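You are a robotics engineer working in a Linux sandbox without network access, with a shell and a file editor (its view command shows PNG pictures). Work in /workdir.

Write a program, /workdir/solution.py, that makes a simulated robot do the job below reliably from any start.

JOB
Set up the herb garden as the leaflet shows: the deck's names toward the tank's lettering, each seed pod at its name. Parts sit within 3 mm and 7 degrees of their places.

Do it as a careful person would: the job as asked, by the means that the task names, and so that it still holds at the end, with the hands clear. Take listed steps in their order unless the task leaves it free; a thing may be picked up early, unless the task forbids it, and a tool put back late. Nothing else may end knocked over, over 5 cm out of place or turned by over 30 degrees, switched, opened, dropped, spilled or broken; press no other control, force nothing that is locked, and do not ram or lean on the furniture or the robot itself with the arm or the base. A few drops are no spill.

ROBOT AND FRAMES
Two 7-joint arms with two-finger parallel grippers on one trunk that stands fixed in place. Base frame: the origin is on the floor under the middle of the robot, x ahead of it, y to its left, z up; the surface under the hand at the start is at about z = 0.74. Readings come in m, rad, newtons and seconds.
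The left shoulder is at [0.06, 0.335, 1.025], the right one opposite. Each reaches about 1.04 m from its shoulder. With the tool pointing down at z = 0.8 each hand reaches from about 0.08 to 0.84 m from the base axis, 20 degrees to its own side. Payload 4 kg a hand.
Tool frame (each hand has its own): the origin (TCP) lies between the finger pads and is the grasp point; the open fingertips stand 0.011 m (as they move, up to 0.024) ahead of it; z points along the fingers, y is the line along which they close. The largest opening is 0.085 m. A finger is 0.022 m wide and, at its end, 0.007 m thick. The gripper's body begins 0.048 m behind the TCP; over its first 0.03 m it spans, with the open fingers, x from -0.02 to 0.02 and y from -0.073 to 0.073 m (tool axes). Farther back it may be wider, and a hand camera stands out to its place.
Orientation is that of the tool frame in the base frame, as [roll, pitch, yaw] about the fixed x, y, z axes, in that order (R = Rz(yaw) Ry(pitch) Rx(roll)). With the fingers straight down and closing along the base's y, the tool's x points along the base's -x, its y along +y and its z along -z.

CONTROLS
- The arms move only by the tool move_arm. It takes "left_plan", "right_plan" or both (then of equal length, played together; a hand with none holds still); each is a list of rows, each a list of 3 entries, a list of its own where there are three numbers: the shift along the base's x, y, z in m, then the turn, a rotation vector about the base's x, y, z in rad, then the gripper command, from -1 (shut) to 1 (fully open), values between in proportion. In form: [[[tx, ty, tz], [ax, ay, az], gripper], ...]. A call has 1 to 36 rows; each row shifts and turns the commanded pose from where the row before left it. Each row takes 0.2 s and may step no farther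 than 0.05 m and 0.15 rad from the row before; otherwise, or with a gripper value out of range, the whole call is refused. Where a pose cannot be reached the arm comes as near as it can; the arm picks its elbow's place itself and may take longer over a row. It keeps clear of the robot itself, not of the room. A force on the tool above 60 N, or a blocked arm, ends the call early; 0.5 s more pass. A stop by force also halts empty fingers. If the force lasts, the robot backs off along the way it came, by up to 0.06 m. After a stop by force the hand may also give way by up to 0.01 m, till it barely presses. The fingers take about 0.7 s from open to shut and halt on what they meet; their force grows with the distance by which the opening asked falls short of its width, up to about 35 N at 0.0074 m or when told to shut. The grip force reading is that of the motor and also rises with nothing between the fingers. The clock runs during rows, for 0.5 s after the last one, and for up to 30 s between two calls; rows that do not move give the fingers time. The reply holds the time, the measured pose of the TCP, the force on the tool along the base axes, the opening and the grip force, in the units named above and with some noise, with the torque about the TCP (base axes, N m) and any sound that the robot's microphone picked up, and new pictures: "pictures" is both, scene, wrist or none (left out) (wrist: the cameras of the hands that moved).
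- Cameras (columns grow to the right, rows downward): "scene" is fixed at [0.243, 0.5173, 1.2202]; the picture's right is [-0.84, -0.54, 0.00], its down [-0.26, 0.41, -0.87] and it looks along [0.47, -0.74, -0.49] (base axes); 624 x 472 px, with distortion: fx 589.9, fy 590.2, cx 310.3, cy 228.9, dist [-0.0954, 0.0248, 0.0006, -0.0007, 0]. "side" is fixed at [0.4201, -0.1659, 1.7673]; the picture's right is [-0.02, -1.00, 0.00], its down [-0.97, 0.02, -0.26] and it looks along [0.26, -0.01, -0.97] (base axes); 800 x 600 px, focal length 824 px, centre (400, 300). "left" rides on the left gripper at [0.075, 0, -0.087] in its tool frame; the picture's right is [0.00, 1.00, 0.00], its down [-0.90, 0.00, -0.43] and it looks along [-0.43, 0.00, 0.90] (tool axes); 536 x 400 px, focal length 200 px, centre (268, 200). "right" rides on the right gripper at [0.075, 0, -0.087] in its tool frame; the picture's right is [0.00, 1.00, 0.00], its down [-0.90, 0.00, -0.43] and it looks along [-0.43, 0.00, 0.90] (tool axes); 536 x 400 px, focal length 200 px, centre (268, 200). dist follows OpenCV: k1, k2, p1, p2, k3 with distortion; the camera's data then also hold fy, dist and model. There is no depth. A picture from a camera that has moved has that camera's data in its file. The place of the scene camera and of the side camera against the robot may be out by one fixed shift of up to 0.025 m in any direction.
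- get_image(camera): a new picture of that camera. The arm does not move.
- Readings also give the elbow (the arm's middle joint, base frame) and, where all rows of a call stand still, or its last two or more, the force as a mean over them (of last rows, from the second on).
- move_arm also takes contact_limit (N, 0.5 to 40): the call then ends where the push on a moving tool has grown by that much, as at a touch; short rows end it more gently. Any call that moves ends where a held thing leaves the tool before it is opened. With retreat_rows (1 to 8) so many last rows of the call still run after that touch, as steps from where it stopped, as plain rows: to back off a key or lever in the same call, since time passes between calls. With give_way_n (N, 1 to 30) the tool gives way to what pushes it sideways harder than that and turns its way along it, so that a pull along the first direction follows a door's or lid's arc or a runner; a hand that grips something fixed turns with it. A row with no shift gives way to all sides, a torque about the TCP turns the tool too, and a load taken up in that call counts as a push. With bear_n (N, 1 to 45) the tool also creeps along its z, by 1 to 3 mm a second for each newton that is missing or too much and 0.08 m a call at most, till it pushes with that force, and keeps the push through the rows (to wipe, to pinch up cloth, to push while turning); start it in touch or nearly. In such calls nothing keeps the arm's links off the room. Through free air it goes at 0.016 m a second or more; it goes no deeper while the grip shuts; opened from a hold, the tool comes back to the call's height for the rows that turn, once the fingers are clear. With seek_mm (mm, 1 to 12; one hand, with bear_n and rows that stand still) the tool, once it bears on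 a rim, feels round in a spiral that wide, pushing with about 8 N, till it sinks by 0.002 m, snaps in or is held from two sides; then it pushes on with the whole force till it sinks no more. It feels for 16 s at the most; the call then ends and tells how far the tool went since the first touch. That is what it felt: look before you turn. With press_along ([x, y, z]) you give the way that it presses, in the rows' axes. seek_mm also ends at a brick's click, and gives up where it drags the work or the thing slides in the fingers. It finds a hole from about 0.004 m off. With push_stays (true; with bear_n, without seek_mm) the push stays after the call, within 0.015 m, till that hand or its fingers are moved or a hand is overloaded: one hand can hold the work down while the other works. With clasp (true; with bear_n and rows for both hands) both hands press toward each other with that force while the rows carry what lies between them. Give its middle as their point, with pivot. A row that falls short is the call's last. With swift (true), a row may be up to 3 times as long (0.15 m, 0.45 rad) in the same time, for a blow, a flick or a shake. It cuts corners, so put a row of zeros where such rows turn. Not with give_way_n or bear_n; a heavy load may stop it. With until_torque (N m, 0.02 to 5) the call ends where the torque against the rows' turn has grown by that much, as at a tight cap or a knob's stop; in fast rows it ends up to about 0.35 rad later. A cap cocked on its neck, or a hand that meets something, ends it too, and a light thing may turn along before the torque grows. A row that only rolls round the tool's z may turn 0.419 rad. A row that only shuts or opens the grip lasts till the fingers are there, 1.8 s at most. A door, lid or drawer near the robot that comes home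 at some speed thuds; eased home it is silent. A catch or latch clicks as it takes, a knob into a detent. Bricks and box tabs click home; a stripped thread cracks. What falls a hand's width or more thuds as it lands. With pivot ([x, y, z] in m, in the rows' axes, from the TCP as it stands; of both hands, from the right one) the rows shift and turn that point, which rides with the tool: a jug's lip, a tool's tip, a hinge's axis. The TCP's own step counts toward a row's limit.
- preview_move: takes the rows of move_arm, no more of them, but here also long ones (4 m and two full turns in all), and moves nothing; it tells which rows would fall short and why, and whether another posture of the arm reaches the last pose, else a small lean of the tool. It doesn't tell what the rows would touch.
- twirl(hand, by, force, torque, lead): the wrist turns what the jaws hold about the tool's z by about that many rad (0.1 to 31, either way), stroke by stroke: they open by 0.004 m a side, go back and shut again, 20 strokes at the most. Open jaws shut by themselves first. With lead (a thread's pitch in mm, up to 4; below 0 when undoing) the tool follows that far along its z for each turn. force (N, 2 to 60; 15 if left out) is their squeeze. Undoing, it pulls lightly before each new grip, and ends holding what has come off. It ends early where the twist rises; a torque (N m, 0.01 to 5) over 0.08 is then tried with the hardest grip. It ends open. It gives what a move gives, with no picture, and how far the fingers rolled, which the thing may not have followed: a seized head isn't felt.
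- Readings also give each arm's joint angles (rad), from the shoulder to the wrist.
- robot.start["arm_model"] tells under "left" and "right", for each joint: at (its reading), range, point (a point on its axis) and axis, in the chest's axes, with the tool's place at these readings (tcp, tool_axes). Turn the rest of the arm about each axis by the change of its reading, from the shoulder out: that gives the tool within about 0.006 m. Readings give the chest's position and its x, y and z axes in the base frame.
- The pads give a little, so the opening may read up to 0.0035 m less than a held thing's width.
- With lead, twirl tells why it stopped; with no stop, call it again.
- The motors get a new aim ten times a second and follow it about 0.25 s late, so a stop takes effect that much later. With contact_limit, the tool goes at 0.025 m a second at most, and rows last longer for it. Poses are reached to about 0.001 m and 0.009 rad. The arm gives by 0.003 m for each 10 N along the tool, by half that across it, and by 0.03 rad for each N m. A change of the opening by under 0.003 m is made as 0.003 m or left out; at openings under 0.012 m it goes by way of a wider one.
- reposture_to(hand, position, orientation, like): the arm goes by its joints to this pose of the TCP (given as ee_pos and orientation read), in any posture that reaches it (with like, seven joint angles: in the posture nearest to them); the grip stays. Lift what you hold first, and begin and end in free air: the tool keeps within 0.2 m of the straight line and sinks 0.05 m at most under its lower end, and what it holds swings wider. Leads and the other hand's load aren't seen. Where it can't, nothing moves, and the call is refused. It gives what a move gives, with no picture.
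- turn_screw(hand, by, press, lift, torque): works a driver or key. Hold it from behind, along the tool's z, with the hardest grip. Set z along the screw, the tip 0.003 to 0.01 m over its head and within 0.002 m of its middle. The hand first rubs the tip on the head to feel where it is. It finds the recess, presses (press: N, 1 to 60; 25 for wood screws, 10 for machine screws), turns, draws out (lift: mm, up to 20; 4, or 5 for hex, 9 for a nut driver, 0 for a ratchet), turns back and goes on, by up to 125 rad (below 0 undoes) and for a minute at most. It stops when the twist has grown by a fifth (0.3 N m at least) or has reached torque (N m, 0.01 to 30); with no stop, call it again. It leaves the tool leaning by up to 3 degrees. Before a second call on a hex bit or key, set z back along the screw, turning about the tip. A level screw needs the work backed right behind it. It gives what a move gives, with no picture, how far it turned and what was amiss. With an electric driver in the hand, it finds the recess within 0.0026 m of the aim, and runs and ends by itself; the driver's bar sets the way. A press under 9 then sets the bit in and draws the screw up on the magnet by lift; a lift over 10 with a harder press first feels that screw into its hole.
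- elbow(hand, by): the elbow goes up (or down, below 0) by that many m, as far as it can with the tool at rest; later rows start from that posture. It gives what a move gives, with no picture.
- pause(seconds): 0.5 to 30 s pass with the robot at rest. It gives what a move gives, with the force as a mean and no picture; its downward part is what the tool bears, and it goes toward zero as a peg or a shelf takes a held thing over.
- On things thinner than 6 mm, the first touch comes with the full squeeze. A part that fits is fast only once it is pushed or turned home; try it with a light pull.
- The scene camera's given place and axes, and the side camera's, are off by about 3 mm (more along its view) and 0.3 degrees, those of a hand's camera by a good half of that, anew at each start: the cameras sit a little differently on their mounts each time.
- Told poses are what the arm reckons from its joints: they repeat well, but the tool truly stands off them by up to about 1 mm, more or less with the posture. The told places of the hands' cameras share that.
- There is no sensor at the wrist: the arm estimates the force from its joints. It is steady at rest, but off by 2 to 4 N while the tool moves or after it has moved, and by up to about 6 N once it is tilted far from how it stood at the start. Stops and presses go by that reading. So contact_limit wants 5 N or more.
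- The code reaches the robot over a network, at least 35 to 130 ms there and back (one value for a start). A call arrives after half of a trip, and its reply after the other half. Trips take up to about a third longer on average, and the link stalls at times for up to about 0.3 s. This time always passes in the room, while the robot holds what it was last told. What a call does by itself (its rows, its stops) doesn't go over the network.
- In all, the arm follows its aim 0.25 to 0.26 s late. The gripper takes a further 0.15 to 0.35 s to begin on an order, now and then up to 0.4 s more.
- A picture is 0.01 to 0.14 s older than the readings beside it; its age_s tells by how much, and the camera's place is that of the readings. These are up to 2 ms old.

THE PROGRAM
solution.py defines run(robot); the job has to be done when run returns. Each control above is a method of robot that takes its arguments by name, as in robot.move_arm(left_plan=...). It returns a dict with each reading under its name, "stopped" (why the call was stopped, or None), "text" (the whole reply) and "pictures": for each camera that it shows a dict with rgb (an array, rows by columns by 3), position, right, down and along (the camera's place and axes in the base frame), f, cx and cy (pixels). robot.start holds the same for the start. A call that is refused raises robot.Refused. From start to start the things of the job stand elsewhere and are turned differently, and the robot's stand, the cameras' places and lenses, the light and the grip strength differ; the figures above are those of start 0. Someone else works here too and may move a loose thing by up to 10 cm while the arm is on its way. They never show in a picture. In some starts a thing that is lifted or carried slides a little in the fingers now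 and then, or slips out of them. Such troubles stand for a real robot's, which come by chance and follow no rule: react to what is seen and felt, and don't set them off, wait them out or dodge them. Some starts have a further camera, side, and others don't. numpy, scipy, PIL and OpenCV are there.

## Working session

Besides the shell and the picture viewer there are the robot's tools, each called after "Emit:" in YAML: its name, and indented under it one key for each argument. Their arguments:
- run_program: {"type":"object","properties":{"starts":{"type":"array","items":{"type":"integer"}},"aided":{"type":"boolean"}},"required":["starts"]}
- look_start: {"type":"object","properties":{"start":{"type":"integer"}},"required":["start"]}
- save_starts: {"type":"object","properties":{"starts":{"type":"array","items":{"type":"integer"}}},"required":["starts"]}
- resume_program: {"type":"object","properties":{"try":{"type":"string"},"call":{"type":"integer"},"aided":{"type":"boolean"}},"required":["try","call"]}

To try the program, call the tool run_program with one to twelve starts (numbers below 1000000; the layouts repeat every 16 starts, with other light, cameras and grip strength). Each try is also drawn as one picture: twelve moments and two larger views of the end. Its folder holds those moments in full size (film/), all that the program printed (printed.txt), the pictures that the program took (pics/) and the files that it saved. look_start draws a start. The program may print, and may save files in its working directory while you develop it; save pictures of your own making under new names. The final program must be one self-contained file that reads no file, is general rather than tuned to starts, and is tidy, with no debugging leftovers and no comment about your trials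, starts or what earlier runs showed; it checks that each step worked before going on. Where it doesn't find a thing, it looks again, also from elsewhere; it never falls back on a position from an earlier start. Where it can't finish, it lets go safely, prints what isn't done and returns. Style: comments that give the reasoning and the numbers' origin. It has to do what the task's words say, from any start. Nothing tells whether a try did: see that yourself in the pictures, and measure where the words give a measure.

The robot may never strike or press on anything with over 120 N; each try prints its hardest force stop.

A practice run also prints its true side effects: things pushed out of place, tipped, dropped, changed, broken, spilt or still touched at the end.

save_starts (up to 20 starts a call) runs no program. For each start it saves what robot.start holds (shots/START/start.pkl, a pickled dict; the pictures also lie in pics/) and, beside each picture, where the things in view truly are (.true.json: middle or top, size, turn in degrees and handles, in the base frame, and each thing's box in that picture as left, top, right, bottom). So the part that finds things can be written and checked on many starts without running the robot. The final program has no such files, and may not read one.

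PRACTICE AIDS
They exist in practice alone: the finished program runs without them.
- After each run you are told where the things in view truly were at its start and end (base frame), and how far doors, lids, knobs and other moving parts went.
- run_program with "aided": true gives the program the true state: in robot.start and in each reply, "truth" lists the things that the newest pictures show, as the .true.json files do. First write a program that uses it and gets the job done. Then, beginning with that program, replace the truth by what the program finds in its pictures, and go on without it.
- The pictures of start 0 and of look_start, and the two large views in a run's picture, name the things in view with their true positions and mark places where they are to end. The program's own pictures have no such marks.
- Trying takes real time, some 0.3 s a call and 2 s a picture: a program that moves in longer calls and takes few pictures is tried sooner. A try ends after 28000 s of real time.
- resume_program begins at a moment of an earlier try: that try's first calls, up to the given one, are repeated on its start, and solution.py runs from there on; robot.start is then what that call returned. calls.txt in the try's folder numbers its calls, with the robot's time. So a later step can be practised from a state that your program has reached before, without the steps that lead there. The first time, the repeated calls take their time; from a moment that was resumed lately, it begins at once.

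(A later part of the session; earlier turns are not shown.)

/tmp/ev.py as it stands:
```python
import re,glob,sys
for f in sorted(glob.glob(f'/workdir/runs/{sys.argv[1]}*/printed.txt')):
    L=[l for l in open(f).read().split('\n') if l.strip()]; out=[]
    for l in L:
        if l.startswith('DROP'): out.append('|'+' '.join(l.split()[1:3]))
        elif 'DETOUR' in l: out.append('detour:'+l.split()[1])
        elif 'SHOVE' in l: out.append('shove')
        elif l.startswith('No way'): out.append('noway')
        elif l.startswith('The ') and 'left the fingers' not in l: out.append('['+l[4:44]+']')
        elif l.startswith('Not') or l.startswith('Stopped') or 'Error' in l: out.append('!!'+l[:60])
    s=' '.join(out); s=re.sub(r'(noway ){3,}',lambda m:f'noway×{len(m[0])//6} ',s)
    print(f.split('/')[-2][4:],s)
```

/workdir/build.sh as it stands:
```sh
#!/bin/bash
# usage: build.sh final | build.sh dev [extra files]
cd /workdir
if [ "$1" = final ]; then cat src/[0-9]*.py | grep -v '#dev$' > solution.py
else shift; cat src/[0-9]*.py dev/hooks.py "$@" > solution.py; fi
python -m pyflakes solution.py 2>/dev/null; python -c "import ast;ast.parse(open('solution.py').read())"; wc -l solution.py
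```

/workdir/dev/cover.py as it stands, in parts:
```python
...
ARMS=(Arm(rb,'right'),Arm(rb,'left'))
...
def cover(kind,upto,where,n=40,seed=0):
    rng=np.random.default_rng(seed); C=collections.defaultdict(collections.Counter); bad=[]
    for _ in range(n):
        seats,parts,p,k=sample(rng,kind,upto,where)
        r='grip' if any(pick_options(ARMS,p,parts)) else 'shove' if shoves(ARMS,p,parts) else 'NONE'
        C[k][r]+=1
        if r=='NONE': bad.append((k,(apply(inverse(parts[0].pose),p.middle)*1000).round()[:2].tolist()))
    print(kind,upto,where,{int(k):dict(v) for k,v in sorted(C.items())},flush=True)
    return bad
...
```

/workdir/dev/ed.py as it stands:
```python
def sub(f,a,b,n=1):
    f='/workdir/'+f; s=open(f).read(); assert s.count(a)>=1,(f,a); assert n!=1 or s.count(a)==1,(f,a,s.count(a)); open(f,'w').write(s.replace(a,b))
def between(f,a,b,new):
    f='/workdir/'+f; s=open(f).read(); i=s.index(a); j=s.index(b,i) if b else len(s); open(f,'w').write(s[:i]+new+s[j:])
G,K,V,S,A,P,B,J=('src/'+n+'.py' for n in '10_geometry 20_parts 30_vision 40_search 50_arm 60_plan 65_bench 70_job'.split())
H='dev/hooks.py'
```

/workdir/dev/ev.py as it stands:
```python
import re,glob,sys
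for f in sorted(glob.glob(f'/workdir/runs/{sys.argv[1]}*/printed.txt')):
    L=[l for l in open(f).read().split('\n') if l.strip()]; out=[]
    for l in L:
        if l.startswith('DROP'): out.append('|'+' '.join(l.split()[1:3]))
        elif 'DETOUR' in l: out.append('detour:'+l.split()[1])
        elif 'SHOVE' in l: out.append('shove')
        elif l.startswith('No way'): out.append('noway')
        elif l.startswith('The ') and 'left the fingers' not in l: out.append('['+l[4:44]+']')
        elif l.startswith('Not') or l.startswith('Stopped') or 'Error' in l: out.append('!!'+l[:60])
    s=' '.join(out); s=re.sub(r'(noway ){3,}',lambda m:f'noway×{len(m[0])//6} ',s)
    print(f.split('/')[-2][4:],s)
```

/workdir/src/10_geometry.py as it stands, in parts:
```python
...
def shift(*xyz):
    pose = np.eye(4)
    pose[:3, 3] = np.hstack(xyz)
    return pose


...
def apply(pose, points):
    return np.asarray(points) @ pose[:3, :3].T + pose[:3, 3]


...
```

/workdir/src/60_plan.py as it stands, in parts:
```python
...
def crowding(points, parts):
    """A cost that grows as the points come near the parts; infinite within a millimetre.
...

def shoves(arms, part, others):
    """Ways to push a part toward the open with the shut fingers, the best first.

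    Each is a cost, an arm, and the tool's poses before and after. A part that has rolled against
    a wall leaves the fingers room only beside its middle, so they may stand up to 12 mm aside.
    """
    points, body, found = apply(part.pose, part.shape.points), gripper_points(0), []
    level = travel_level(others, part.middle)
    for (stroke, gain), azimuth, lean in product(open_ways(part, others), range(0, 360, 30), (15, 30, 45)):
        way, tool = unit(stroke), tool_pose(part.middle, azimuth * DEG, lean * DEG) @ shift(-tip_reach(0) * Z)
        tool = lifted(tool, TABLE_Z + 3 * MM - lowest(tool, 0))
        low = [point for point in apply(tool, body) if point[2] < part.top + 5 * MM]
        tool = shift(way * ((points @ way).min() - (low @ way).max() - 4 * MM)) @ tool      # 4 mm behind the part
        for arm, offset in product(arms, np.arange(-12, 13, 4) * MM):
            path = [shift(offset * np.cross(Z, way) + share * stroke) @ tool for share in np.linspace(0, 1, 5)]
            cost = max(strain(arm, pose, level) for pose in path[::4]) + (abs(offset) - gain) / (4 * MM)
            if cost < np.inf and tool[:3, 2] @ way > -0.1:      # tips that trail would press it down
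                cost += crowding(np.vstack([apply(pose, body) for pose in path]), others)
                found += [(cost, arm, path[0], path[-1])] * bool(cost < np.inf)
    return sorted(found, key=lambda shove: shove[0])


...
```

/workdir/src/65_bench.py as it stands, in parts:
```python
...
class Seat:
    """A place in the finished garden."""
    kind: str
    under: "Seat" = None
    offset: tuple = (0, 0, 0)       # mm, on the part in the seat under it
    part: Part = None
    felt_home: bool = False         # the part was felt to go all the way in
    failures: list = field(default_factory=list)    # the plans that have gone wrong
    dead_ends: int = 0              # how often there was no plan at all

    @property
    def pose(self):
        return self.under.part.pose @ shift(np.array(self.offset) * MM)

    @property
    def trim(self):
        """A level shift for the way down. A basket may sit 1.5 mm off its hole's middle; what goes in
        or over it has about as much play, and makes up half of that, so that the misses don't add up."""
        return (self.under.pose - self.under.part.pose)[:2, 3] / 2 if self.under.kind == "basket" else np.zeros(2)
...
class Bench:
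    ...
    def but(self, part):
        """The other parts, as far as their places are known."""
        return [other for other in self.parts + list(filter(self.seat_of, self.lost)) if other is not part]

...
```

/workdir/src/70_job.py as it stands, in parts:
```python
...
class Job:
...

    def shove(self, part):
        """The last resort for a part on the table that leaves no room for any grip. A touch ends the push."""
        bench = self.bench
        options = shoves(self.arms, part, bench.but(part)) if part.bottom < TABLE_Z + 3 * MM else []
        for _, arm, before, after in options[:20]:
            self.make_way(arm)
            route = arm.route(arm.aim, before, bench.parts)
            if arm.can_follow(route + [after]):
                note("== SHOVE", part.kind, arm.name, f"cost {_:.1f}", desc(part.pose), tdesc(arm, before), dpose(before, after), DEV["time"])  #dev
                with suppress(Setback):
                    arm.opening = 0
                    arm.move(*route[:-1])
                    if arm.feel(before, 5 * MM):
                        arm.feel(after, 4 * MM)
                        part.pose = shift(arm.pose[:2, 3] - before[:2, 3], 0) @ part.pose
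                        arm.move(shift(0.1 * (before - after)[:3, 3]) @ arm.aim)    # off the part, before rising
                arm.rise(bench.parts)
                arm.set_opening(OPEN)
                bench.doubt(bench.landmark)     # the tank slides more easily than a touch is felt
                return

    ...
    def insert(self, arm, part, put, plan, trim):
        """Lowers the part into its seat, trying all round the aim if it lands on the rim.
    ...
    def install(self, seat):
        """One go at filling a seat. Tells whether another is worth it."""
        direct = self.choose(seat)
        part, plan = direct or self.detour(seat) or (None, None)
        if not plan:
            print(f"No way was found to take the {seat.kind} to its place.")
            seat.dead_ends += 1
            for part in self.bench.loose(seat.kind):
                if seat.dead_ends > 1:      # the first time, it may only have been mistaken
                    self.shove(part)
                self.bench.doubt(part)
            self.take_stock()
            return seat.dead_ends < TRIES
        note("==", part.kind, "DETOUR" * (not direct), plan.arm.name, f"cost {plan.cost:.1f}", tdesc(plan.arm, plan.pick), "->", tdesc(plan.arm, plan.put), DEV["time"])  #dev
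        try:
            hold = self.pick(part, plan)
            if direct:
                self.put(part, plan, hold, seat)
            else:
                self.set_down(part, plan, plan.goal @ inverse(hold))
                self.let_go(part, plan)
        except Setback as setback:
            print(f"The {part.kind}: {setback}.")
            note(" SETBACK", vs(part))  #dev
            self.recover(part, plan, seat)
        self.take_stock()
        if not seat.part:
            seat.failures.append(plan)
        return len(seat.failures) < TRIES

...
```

```bash
cd /workdir; grep "SHOVE" runs/045_start607/printed.txt | cut -c1-150; python3 - <<'E'
import sys; sys.path.insert(0,'dev')
from ed import *
sub(P,'''def shoves(arms, part, others):''','''def shoves(arms, part, others, last_stroke):''')
sub(P,'''    a wall leaves the fingers room only beside its middle, so they may stand up to 12 mm aside.
''','''    a wall leaves the fingers room only beside its middle, so they may stand up to 12 mm aside.
    It tends to stay by that wall, so the strokes keep their direction till it is past the end.
''')
sub(P,'''                cost += crowding(np.vstack([apply(pose, body) for pose in path]), others)
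''','''                cost += crowding(np.vstack([apply(pose, body) for pose in path]), others) + 10 * (way @ last_stroke < 0)
''')
sub(B,'''    dead_ends: int = 0              # how often there was no plan at all
''','''    dead_ends: int = 0              # how often there was no plan at all
    stroke: tuple = (0, 0, 0)       # the last shove that its part was given
''')
sub(J,'''    def shove(self, part):''','''    def shove(self, part, seat):''')
sub(J,'''shoves(self.arms, part, bench.but(part)) if''','''shoves(self.arms, part, bench.but(part), seat.stroke) if''')
sub(J,'''                    arm.opening = 0
''','''                    arm.opening, seat.stroke = 0, (after - before)[:3, 3]
''')
sub(J,'''shift(0.1 * (before - after)[:3, 3]) @ arm.aim)    # off''','''shift(-0.1 * seat.stroke) @ arm.aim)       # off''')
sub(J,"self.shove(part)","self.shove(part, seat)")
sub('dev/cover.py',"shoves(ARMS,p,parts)","shoves(ARMS,p,parts,np.zeros(3))")
E
./build.sh dev dev/fly.py; grep -n " 49[0-9]\.[0-9] s\| 48[0-9]\.[0-9] s" runs/045_start610/calls.txt | head -3; sed -n '/def shove(self/,/def pick/p' src/70_job.py | grep -v '#dev'
```

```text
== SHOVE post right cost -0.3 [735.8 -93.4 747.0 | 90.0 -0.0 47.7] az 0 lean 15 tw -24 st 0.661 [ 0. 52. 0.][0. 0. 0.] 828.1
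== SHOVE post right cost -0.4 [739.1 -86.0 747.0 | 90.0 -0.0 47.8] az 0 lean 15 tw -23 st 0.687 [-13.5 50.2  0. ][0. 0. 0.] 864.5
== SHOVE post right cost -0.5 [741.6 -77.3 747.0 | 90.0 -0.0 46.1] az 0 lean 15 tw -24 st 0.689 [-13.5 50.2  0. ][0. 0. 0.] 908.8
== SHOVE post right cost -0.5 [741.8 -77.6 747.0 | 90.0 -0.0 46.1] az 0 lean 15 tw -24 st 0.689 [-13.5 50.2  0. ][0. 0. 0.] 951.2
== SHOVE post right cost -2.8 [744.2 -70.8 747.0 | 90.0 -0.0 44.5] az 0 lean 15 tw -24 st 0.691 [-13.5 50.2  0. ][0. 0. 0.] 994.5
== SHOVE post right cost -3.4 [748.6 -60.6 747.0 | 90.0 -0.0 42.0] az 0 lean 15 tw -24 st 0.694 [-13.5 50.2  0. ][0. 0. 0.] 1035.8
== SHOVE post right cost -3.5 [754.7 -49.0 747.0 | 90.0 -0.0 38.6] az 60 lean 30 tw 36 st 0.687 [-13.5 50.2  0. ][0. 0. 0.] 1074.6
== SHOVE post right cost -3.5 [755.0 -49.0 747.0 | 90.0 -0.0 38.6] az 60 lean 30 tw 36 st 0.687 [-13.5 50.2  0. ][0. 0. 0.] 1114.5
1918 solution.py
306:306 480.3 s move_arm
307:307 481.1 s move_arm
308:308 481.3 s preview_move
    def shove(self, part, seat):
        """The last resort for a part on the table that leaves no room for any grip. A touch ends the push."""
        bench = self.bench
        options = shoves(self.arms, part, bench.but(part), seat.stroke) if part.bottom < TABLE_Z + 3 * MM else []
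        for _, arm, before, after in options[:20]:
            self.make_way(arm)
            route = arm.route(arm.aim, before, bench.parts)
            if arm.can_follow(route + [after]):
                with suppress(Setback):
                    arm.opening, seat.stroke = 0, (after - before)[:3, 3]
                    arm.move(*route[:-1])
                    if arm.feel(before, 5 * MM):
                        arm.feel(after, 4 * MM)
                        part.pose = shift(arm.pose[:2, 3] - before[:2, 3], 0) @ part.pose
                        arm.move(shift(-0.1 * seat.stroke) @ arm.aim)       # off the part, before rising
                arm.rise(bench.parts)
                arm.set_opening(OPEN)
                bench.doubt(bench.landmark)     # the tank slides more easily than a touch is felt
                return

    def pick(self, part, plan):
```

Emit:
run_program:
  starts: [610,611,607,615,616,617]
  aided: true

```text
start 610: the program ran to its end; ended at 763 s after 215 calls; force stops 0; side effects: none; picture: runs/046_start610/film.png
truly, at the start (base frame, m): garden tank middle [0.698, -0.124, 0.77], turned -88.0 degrees; water pump middle [0.538, 0.049, 0.763], turned -111.0 degrees; planting deck middle [0.527, -0.14, 0.754], turned -93.0 degrees; grow basket middle [0.666, 0.053, 0.759], turned -113.0 degrees; basil pod middle [0.529, -0.459, 0.764], turned -69.0 degrees; grow dome middle [0.606, -0.337, 0.758], turned -61.0 degrees; grow basket middle [0.67, 0.149, 0.759], turned -64.0 degrees; dill pod middle [0.533, -0.337, 0.764], turned -85.0 degrees; grow dome middle [0.611, -0.447, 0.758], turned -100.0 degrees; grow basket middle [0.784, 0.053, 0.759], turned -72.0 degrees; chive pod middle [0.484, -0.338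, 0.764], turned -73.0 degrees; grow dome middle [0.683, -0.354, 0.758], turned -118.0 degrees; grow basket middle [0.817, 0.123, 0.759], turned -126.0 degrees; thyme pod middle [0.547, -0.388, 0.764], turned -97.0 degrees; grow dome middle [0.764, -0.47, 0.758], turned -97.0 degrees; lamp post middle [0.61, 0.111, 0.747], turned 4.0 degrees
truly, at the end (base frame, m): garden tank middle [0.698, -0.124, 0.77], turned -88.0 degrees; water pump middle [0.659, -0.155, 0.765], turned -176.0 degrees; planting deck middle [0.527, -0.14, 0.754], turned -93.0 degrees; grow basket middle [0.666, 0.053, 0.759], turned -113.0 degrees; basil pod middle [0.529, -0.459, 0.764], turned -69.0 degrees; grow dome middle [0.606, -0.337, 0.758], turned -61.0 degrees; grow basket middle [0.67, 0.149, 0.759], turned -64.0 degrees; dill pod middle [0.533, -0.337, 0.764], turned -85.0 degrees; grow dome middle [0.611, -0.447, 0.758], turned -100.0 degrees; grow basket middle [0.784, 0.053, 0.759], turned -72.0 degrees; chive pod middle [0.484, -0.338, 0.764], turned -73.0 degrees; grow dome middle [0.683, -0.354, 0.758], turned -118.0 degrees; grow basket middle [0.817, 0.123, 0.759], turned -126.0 degrees; thyme pod middle [0.547, -0.388, 0.764], turned -97.0 degrees; grow dome middle [0.764, -0.47, 0.758], turned -97.0 degrees; lamp post middle [0.61, 0.111, 0.747], turned 4.0 degrees
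eck, basket, basket, basket, basket, basil, dill, chive, thyme, dome, dome, dome, dome, post, hood

start 611: the program ran to its end; ended at 1001 s after 680 calls; force stops 0; side effects: none; picture: runs/046_start611/film.png
truly, at the start (base frame, m): garden tank middle [0.722, -0.164, 0.77], turned -93.0 degrees; water pump middle [0.531, 0.071, 0.763], turned -79.0 degrees; planting deck middle [0.562, -0.138, 0.754], turned -85.0 degrees; grow basket middle [0.668, 0.042, 0.759], turned -80.0 degrees; basil pod middle [0.46, -0.431, 0.764], turned -96.0 degrees; grow dome middle [0.626, -0.365, 0.758], turned -78.0 degrees; grow basket middle [0.66, 0.132, 0.759], turned -98.0 degrees; dill pod middle [0.565, -0.341, 0.764], turned -92.0 degrees; grow dome middle [0.616, -0.453, 0.758], turned -74.0 degrees; grow basket middle [0.762, 0.059, 0.759], turned -85.0 degrees; chive pod middle [0.511, -0.343, 0.764], turned -125.0 degrees; grow dome middle [0.77, -0.375, 0.758], turned -83.0 degrees; grow basket middle [0.777, 0.121, 0.759], turned -120.0 degrees; thyme pod middle [0.552, -0.398, 0.764], turned -102.0 degrees; grow dome middle [0.698, -0.399, 0.758], turned -104.0 degrees; lamp post middle [0.594, 0.127, 0.747], turned -11.0 degrees
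truly, at the end (base frame, m): garden tank middle [0.721, -0.164, 0.77], turned -93.0 degrees; water pump middle [0.708, -0.163, 0.767], turned -93.0 degrees; planting deck middle [0.709, -0.163, 0.807], turned -93.0 degrees; grow basket middle [0.71, -0.262, 0.795], turned -82.0 degrees; basil pod middle [0.719, -0.066, 0.804], turned -68.0 degrees; grow dome middle [0.71, -0.262, 0.822], turned -67.0 degrees; grow basket middle [0.717, -0.124, 0.795], turned -85.0 degrees; dill pod middle [0.716, -0.124, 0.804], turned -63.0 degrees; grow dome middle [0.713, -0.203, 0.822], turned -48.0 degrees; grow basket middle [0.713, -0.203, 0.795], turned -88.0 degrees; chive pod middle [0.712, -0.203, 0.804], turned -117.0 degrees; grow dome middle [0.719, -0.066, 0.822], turned -56.0 degrees; grow basket middle [0.719, -0.066, 0.795], turned -98.0 degrees; thyme pod middle [0.71, -0.262, 0.804], turned -92.0 degrees; grow dome middle [0.717, -0.123, 0.822], turned -77.0 degrees; lamp post middle [0.776, -0.166, 0.845], turned -93.0 degrees
ue True
 search hood m0.88 n490 seated [775.5 -166.7 901.0 | 2.2 -0.0 -93.4]
The garden is set up.

start 607: the program ran to its end; ended at 2205 s after 1320 calls; force stops 0; side effects: none; picture: runs/046_start607/film.png
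truly, at the start (base frame, m): garden tank middle [0.686, -0.142, 0.77], turned -88.0 degrees; water pump middle [0.519, 0.108, 0.763], turned -57.0 degrees; planting deck middle [0.49, -0.14, 0.754], turned -88.0 degrees; grow basket middle [0.678, 0.047, 0.759], turned -82.0 degrees; basil pod middle [0.461, -0.409, 0.764], turned -112.0 degrees; grow dome middle [0.621, -0.359, 0.758], turned -77.0 degrees; grow basket middle [0.651, 0.113, 0.759], turned -85.0 degrees; dill pod middle [0.555, -0.314, 0.764], turned -76.0 degrees; grow dome middle [0.607, -0.436, 0.758], turned -88.0 degrees; grow basket middle [0.782, 0.048, 0.759], turned -56.0 degrees; chive pod middle [0.585, -0.238, 0.764], turned -91.0 degrees; grow dome middle [0.782, -0.336, 0.758], turned -96.0 degrees; grow basket middle [0.769, 0.115, 0.759], turned -62.0 degrees; thyme pod middle [0.507, -0.394, 0.764], turned -79.0 degrees; grow dome middle [0.715, -0.434, 0.758], turned -55.0 degrees; lamp post middle [0.592, 0.104, 0.747], turned 2.0 degrees
truly, at the end (base frame, m): garden tank middle [0.686, -0.142, 0.77], turned -88.0 degrees; water pump middle [0.673, -0.143, 0.767], turned -87.0 degrees; planting deck middle [0.673, -0.143, 0.807], turned -88.0 degrees; grow basket middle [0.681, -0.183, 0.795], turned -66.0 degrees; basil pod middle [0.675, -0.045, 0.804], turned -79.0 degrees; grow dome middle [0.681, -0.183, 0.822], turned -60.0 degrees; grow basket middle [0.677, -0.103, 0.795], turned -82.0 degrees; dill pod middle [0.677, -0.104, 0.804], turned -59.0 degrees; grow dome middle [0.683, -0.242, 0.822], turned -71.0 degrees; grow basket middle [0.675, -0.045, 0.795], turned -116.0 degrees; chive pod middle [0.681, -0.183, 0.804], turned -26.0 degrees; grow dome middle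 [0.675, -0.045, 0.822], turned -64.0 degrees; grow basket middle [0.683, -0.242, 0.795], turned 18.0 degrees; thyme pod middle [0.683, -0.241, 0.804], turned -63.0 degrees; grow dome middle [0.677, -0.103, 0.822], turned -22.0 degrees; lamp post middle [0.805, -0.1, 0.77], turned -87.0 degrees
0 n0  <[-805. 100. -690.] yaw 0.0/-87 tilt 0.0/73 z 0.74>
Not found: post
Not in place: post, hood

start 615: the program ran to its end; ended at 1026 s after 665 calls; force stops 0; side effects: none; picture: runs/046_start615/film.png
truly, at the start (base frame, m): garden tank middle [0.7, -0.185, 0.77], turned -91.0 degrees; water pump middle [0.504, 0.059, 0.763], turned -79.0 degrees; planting deck middle [0.529, -0.169, 0.754], turned -80.0 degrees; grow basket middle [0.653, 0.041, 0.759], turned -103.0 degrees; basil pod middle [0.451, -0.383, 0.764], turned -98.0 degrees; grow dome middle [0.612, -0.363, 0.758], turned -83.0 degrees; grow basket middle [0.645, 0.144, 0.759], turned -80.0 degrees; dill pod middle [0.526, -0.343, 0.764], turned -100.0 degrees; grow dome middle [0.619, -0.443, 0.758], turned -76.0 degrees; grow basket middle [0.739, 0.058, 0.759], turned -81.0 degrees; chive pod middle [0.475, -0.339, 0.764], turned -91.0 degrees; grow dome middle [0.742, -0.368, 0.758], turned -97.0 degrees; grow basket middle [0.818, 0.076, 0.759], turned -62.0 degrees; thyme pod middle [0.541, -0.408, 0.764], turned -75.0 degrees; grow dome middle [0.752, -0.466, 0.758], turned -93.0 degrees; lamp post middle [0.578, 0.137, 0.747], turned -10.0 degrees
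truly, at the end (base frame, m): garden tank middle [0.7, -0.185, 0.77], turned -91.0 degrees; water pump middle [0.687, -0.186, 0.767], turned -91.0 degrees; planting deck middle [0.687, -0.185, 0.807], turned -91.0 degrees; grow basket middle [0.691, -0.283, 0.795], turned -119.0 degrees; basil pod middle [0.696, -0.088, 0.804], turned -73.0 degrees; grow dome middle [0.691, -0.283, 0.822], turned -84.0 degrees; grow basket middle [0.692, -0.226, 0.795], turned -52.0 degrees; dill pod middle [0.694, -0.146, 0.804], turned -73.0 degrees; grow dome middle [0.693, -0.225, 0.822], turned -63.0 degrees; grow basket middle [0.694, -0.146, 0.795], turned -39.0 degrees; chive pod middle [0.693, -0.226, 0.804], turned -75.0 degrees; grow dome middle [0.695, -0.146, 0.822], turned -115.0 degrees; grow basket middle [0.695, -0.087, 0.795], turned -92.0 degrees; thyme pod middle [0.691, -0.284, 0.804], turned -62.0 degrees; grow dome middle [0.696, -0.087, 0.822], turned -51.0 degrees; lamp post middle [0.754, -0.187, 0.845], turned -91.0 degrees
rue True
 search hood m0.94 n516 seated [754.2 -187.3 901.0 | 2.7 0.2 -91.6]
The garden is set up.

start 616: the program ran to its end; ended at 3272 s after 1510 calls; force stops 0; side effects: none; picture: runs/046_start616/film.png
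truly, at the start (base frame, m): garden tank middle [0.713, -0.166, 0.77], turned -76.0 degrees; water pump middle [0.462, 0.039, 0.763], turned -95.0 degrees; planting deck middle [0.493, -0.175, 0.754], turned -91.0 degrees; grow basket middle [0.794, 0.023, 0.759], turned -86.0 degrees; basil pod middle [0.46, -0.429, 0.764], turned -94.0 degrees; grow dome middle [0.598, -0.364, 0.758], turned -50.0 degrees; grow basket middle [0.649, 0.06, 0.759], turned -112.0 degrees; dill pod middle [0.536, -0.354, 0.764], turned -74.0 degrees; grow dome middle [0.586, -0.457, 0.758], turned -87.0 degrees; grow basket middle [0.847, -0.024, 0.759], turned -88.0 degrees; chive pod middle [0.483, -0.351, 0.764], turned -96.0 degrees; grow dome middle [0.738, -0.369, 0.758], turned -83.0 degrees; grow basket middle [0.613, 0.168, 0.759], turned -114.0 degrees; thyme pod middle [0.651, -0.444, 0.764], turned -78.0 degrees; grow dome middle [0.757, -0.445, 0.758], turned -57.0 degrees; lamp post middle [0.52, 0.087, 0.747], turned 9.0 degrees
truly, at the end (base frame, m): garden tank middle [0.713, -0.165, 0.77], turned -76.0 degrees; water pump middle [0.701, -0.168, 0.767], turned 104.0 degrees; planting deck middle [0.7, -0.168, 0.807], turned -76.0 degrees; grow basket middle [0.716, -0.205, 0.795], turned -131.0 degrees; basil pod middle [0.684, -0.071, 0.804], turned -65.0 degrees; grow dome middle [0.716, -0.205, 0.822], turned -37.0 degrees; grow basket middle [0.729, -0.261, 0.795], turned -142.0 degrees; dill pod middle [0.697, -0.127, 0.804], turned -59.0 degrees; grow dome middle [0.73, -0.261, 0.822], turned 149.0 degrees; grow basket middle [0.683, -0.071, 0.795], turned -62.0 degrees; chive pod middle [0.716, -0.205, 0.804], turned -83.0 degrees; grow dome middle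 [0.698, -0.128, 0.822], turned -55.0 degrees; grow basket middle [0.697, -0.128, 0.795], turned -101.0 degrees; thyme pod middle [0.73, -0.262, 0.804], turned -50.0 degrees; grow dome middle [0.684, -0.072, 0.822], turned -29.0 degrees; lamp post middle [0.768, -0.152, 0.845], turned 104.0 degrees
v388)  (v389) search hood m0.00 n0  [0.0 0.0 0.0 | 0.0 0.0 0.0]
Not found: hood
Not in place: hood

start 617: the program ran to its end; ended at 5229 s after 2084 calls; force stops 0; side effects: none; picture: runs/046_start617/film.png
truly, at the start (base frame, m): garden tank middle [0.698, -0.134, 0.77], turned -90.0 degrees; water pump middle [0.535, 0.083, 0.763], turned -103.0 degrees; planting deck middle [0.532, -0.142, 0.754], turned -80.0 degrees; grow basket middle [0.659, 0.062, 0.759], turned -100.0 degrees; basil pod middle [0.452, -0.396, 0.764], turned -75.0 degrees; grow dome middle [0.603, -0.34, 0.758], turned -117.0 degrees; grow basket middle [0.667, 0.138, 0.759], turned -91.0 degrees; dill pod middle [0.526, -0.347, 0.764], turned -83.0 degrees; grow dome middle [0.62, -0.441, 0.758], turned -81.0 degrees; grow basket middle [0.718, 0.046, 0.759], turned -88.0 degrees; chive pod middle [0.448, -0.342, 0.764], turned -77.0 degrees; grow dome middle [0.72, -0.323, 0.758], turned -108.0 degrees; grow basket middle [0.779, 0.095, 0.759], turned -119.0 degrees; thyme pod middle [0.526, -0.449, 0.764], turned -89.0 degrees; grow dome middle [0.697, -0.44, 0.758], turned -73.0 degrees; lamp post middle [0.599, 0.142, 0.747], turned 1.0 degrees
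truly, at the end (base frame, m): garden tank middle [0.698, -0.135, 0.77], turned -90.0 degrees; water pump middle [0.685, -0.134, 0.767], turned 90.0 degrees; planting deck middle [0.685, -0.135, 0.807], turned -90.0 degrees; grow basket middle [0.691, -0.233, 0.795], turned -83.0 degrees; basil pod middle [0.69, -0.038, 0.804], turned -44.0 degrees; grow dome middle [0.69, -0.175, 0.822], turned -101.0 degrees; grow basket middle [0.69, -0.097, 0.795], turned -60.0 degrees; dill pod middle [0.69, -0.097, 0.804], turned -49.0 degrees; grow dome middle [0.689, -0.077, 0.846], turned -26.0 degrees; grow basket middle [0.69, -0.175, 0.795], turned -101.0 degrees; chive pod middle [0.69, -0.175, 0.804], turned -40.0 degrees; grow dome middle [0.691, -0.097, 0.822], turned -98.0 degrees; grow basket middle [0.69, -0.038, 0.795], turned -149.0 degrees; thyme pod middle [0.691, -0.233, 0.804], turned -76.0 degrees; grow dome middle [0.69, -0.037, 0.822], turned -42.0 degrees; lamp post middle [0.599, 0.142, 0.747], turned 1.0 degrees
[-690.  37. -803.8] yaw 0.0/-42 tilt 0.0/0 z 0.804>
Not found: dome
Not in place: dome, post, hood
```

```bash
cd /workdir; python3 dev/ev.py 046
```

```text
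start607 |deck descent |basket travel detour:basket |post travel noway×10 !!Not found: post !!Not in place: post, hood
start610 detour:pump noway×10 !!Not in place: pump, deck, basket, basket, basket, basket, ba
start611 [basket: it isn't between the fingers.] |post travel detour:post |hood travel [garden is set up.]
start615 |pump descent |deck travel |dome travel |hood travel [garden is set up.]
start616 |pump travel [basket: it isn't between the fingers.] |dome travel detour:dome |hood descent noway×10 !!Not found: hood !!Not in place: hood
start617 |pump travel |basket descent |chive travel |dome travel [dome: it met something on the way down.] [basket doesn't show well; it was felt to] [dome: it met something on the way down.] [basket doesn't show well; it was felt to] [dome: it isn't between the fingers.] [dome: it doesn't go in.] [basket doesn't show well; it was felt to] |dome descent noway×10 !!Not found: dome !!Not in place: dome, post, hood
```

```bash
cd /workdir && cat runs/046_start610/printed.txt | head -120 && wc -l src/*.py
```

```text
posture right 7.7 [-0.496, 0.195, -0.365, 1.744, 0.077, 1.218, 0.112] None [ 0.1 0.1 -0.5][-0.2 0.1 0.1]
posture left 15.6 [-0.532, 0.195, -0.407, 1.744, 0.08, 1.216, 0.108] None [-0.1 -0.4 0.5][-0.1 -0.1 -0.1]
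  (v000)  (v001)  (v002)  (v003)  (v004)  (v005)  (v006)  (v007)  (v008)  (v009)  (v010)mount right [0.6 -1.3 -2.4 | -0.2 0.0 -0.2] 0.98 3 <[0.5 0.7 0.5] yaw -92.9/-93 tilt 0.0/0 z 0.74>
  (v011)  (v012)  (v013)mount left [1.8 0.8 -4.4 | -0.0 0.1 -0.3] 0.99 3 <[-0.9 -0.3 0.5] yaw -92.8/-93 tilt 0.0/0 z 0.74>
 search tank m0.92 n228  <[-0.3 0.8 0. ] yaw -87.4/-88 tilt 0.0/0 z 0.74>
 search pump m0.88 n73  <[-1.  0.1 -0.5] yaw 69.7/-111 tilt 0.0/0 z 0.74>
 search basket m0.93 n72  <[-0.6 0.4 0.1] yaw -0.0/-113 tilt 0.0/0 z 0.74>
 search basket m0.93 n72  <[-0.  0.7 0.1] yaw 0.0/-64 tilt 0.0/0 z 0.74>
 search basket m0.86 n50  <[0.2 0.7 0.1] yaw -0.0/-126 tilt 0.0/0 z 0.74>
 search basket m0.79 n72  <[-0.6 0.2 0.1] yaw -0.0/-72 tilt 0.0/0 z 0.74>
 search basil m0.85 n79  <[ 0.6 0.2 -0.1] yaw -0.0/-69 tilt 0.0/0 z 0.74>
 search dill m0.89 n81  <[ 0.7 0.7 -0.1] yaw -0.0/-85 tilt 0.0/0 z 0.74>
 search chive m0.88 n81  <[ 1.1 0.9 -0.1] yaw 0.0/-73 tilt 0.0/0 z 0.74>
 search thyme m0.83 n82  <[ 1.5 0.7 -0.1] yaw -0.0/-97 tilt 0.0/0 z 0.74>
 search dome m1.00 n24  <[1.7 0.5 0.2] yaw -0.0/-97 tilt 0.0/0 z 0.74>
 search dome m1.00 n36  <[1.1 1.3 0.2] yaw -0.0/-118 tilt 0.0/0 z 0.74>
 search dome m1.00 n36  <[1.6 0.8 0.2] yaw 0.0/-100 tilt 0.0/0 z 0.74>
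 search dome m1.00 n36  <[0.6 0.3 0.1] yaw -0.0/-61 tilt 0.0/0 z 0.74>
 search post m0.97 n93  <[-0.7 -0.2 0. ] yaw 4.0/4 tilt 90.0/90 z 0.74>
 search hood m0.95 n508  [567.7 -618.1 740.0 | 0.0 0.0 158.0]
['basil', 'dill', 'chive', 'thyme'] leaflet 0.9129848 [845.1 -205.7 744.5 | -29.0 -0.0 -98.8]
== pump  right cost 1.0 az 340 lean 6 tw -74 st 0.600 -> az 3 lean 6 tw -31 st 0.632 97.4
  (v014) refit pump m0.66 n75 [ 1.  1.1 -0. ][ 0. -0. 0.] <[ 0.  1.2 -0.5] yaw -110.3/-111 tilt 0.0/0 z 0.74>
  (v015) refit pump m0.92 n73 [ 0.1 0. -0. ][0. 0. 0.] <[ 0.2 1.2 -0.5] yaw -110.3/-111 tilt 0.0/0 z 0.74>
 gap 0.0401 31.4
   ! right 118.6 stopped in row 7 (right hand): the held thing left the tool; the commanded pose is now the measured one []
The pump: it left the fingers.
 SETBACK <[-148.8 128.2  3.5] yaw -110.3/-77 tilt 0.0/90 z 0.744>
  (v016)  (v017)  (v018) refit tank m0.92 n221 [0. 0. 0.][-0. -0. 0.] <[1.2 1.1 0. ] yaw -87.7/-88 tilt 0.0/0 z 0.74>
 search tank m0.92 n221 seated <[1.2 1.1 0. ] yaw -87.7/-88 tilt 0.0/0 z 0.74>
 refit tank m0.92 n221 [-0. -0. 0.][-0. -0. 0.] <[1.2 1.1 0. ] yaw -87.6/-88 tilt 0.0/0 z 0.74>
  home 0.15 free 0.26 False False
 search pump m0.81 n69  <[1.5 0.9 0. ] yaw -76.8/-77 tilt 90.0/90 z 0.744>
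== pump DETOUR right cost 4.7 az 13 lean 5 tw -24 st 0.648 -> az 90 lean 5 tw 23 st 0.703 136.7
  (v019) refit pump m0.76 n70 [-0.5 0.3 -0. ][ 0. -0.  0.5] <[1. 0.9 0. ] yaw -76.3/-77 tilt 90.0/90 z 0.744>
  (v020) refit pump m0.72 n68 [ 0.1 -0.2 0. ][ 0. -0. -0.6] <[1.1 1. 0. ] yaw -76.9/-77 tilt 90.0/90 z 0.744>
 gap 0.0401 31.9
  (v021)  (v022)  (v023) search pump m0.83 n70  <[0.3 1. 0. ] yaw 0.2/0 tilt 90.0/90 z 0.74>
== pump  left cost 6.7 az 90 lean 52 tw 119 st 0.569 -> az 182 lean -38 tw -126 st 0.632 215.2
  (v024) refit pump m0.99 n70 [-0. -0.1 0. ][-0. -0. 0.] <[0.3 0.9 0. ] yaw 0.2/0 tilt 90.0/90 z 0.74>
  (v025) refit pump m0.76 n70 [-0.4 0.3 0. ][-0. 0. 0.] <[-0.1 1.2 0. ] yaw 0.2/0 tilt 90.0/90 z 0.74>
 gap 0.0401 31.7
  (v026) held pump m0.78 n46 [-0.4 0.2 0. ][-0.  0.2 -0. ] <[-2.6 0.1 1. ] yaw 92.4/92 tilt 0.7/3 z 0.825> was SLIDE tool [-1.9  0.   2.5] tilt 0.5/3
 refit tank m0.93 n180 [ 0.3 -1.2 -0. ][-0. -0.  0.1] <[ 1.5 -0.  0. ] yaw -87.5/-88 tilt 0.0/0 z 0.74>
   ! left 246.1 stopped in row 6 (left hand): the held thing left the tool; the commanded pose is now the measured one []
The pump: it left the fingers.
 SETBACK <[24.9 34.9 83.8] yaw 92.3/-174 tilt 0.5/94 z 0.743>
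  (v027)  (v028)  (v029) refit tank m0.84 n220 [0. 0. 0.][-0. 0. 0.] <[1.2 1.2 0. ] yaw -87.6/-88 tilt 0.0/0 z 0.74>
 search tank m0.84 n220 seated <[1.2 1.2 0. ] yaw -87.6/-88 tilt 0.0/0 z 0.74>
 refit tank m0.84 n220 [-0. 0. 0.][-0. 0. 0.] <[1.2 1.2 0. ] yaw -87.6/-88 tilt 0.0/0 z 0.74>
  home 0.16 free 0.22 False False
 search pump m0.68 n66  <[0.7 1.3 0.5] yaw 4.0/-176 tilt 91.1/90 z 0.744>
No way was found to take the pump to its place.
  (v030)  (v031)  (v032) search pump m0.77 n66  <[0.4 1.1 0.4] yaw 3.7/-176 tilt 91.7/90 z 0.744>
No way was found to take the pump to its place.
  (v033)  (v034)  (v035) search pump m0.76 n67  <[0.4 1.1 0.1] yaw 3.9/-176 tilt 91.2/90 z 0.744>
No way was found to take the pump to its place.
  (v036)  (v037)  (v038) search pump m0.82 n67  <[0.3 1.1 0.4] yaw 4.9/-176 tilt 90.7/90 z 0.744>
No way was found to take the pump to its place.
  (v039)  (v040)  (v041) search pump m0.79 n67  <[ 0.5 1.1 -0. ] yaw 4.2/-176 tilt 90.9/90 z 0.744>
No way was found to take the pump to its place.
  (v042)  (v043)  (v044) search pump m0.81 n67  <[0.6 1.2 0.2] yaw 3.5/-176 tilt 92.0/90 z 0.744>
No way was found to take the pump to its place.
  (v045)  (v046)  (v047) search pump m0.80 n67  <[ 0.6 1. -0.1] yaw 4.5/-176 tilt 90.4/90 z 0.744>
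No way was found to take the pump to its place.
  (v048)  (v049)  (v050) search pump m0.81 n67  <[ 0.5 0.9 -0.2] yaw 4.3/-176 tilt 90.9/90 z 0.744>
No way was found to take the pump to its place.
  (v051)  (v052)  (v053) search pump m0.78 n67  <[0.5 1.2 0.2] yaw 4.0/-176 tilt 91.1/90 z 0.744>
No way was found to take the pump to its place.
  (v054)  (v055)  (v056) search pump m0.81 n67  <[0.6 1.2 0. ] yaw 4.1/-176 tilt 90.8/90 z 0.744>
No way was found to take the pump to its place.
  (v057)  (v058)  (v059) search pump m0.81 n67  <[0.4 1.2 0. ] yaw 4.4/-176 tilt 90.8/90 z 0.744>
Not in place: pump, deck, basket, basket, basket, basket, basil, dill, chive, thyme, dome, dome, dome, dome, post, hood















































  233 src/10_geometry.py
  110 src/20_parts.py
  280 src/30_vision.py
  145 src/40_search.py
  176 src/50_arm.py
  260 src/60_plan.py
  239 src/65_bench.py
  395 src/70_job.py
 1838 total
```

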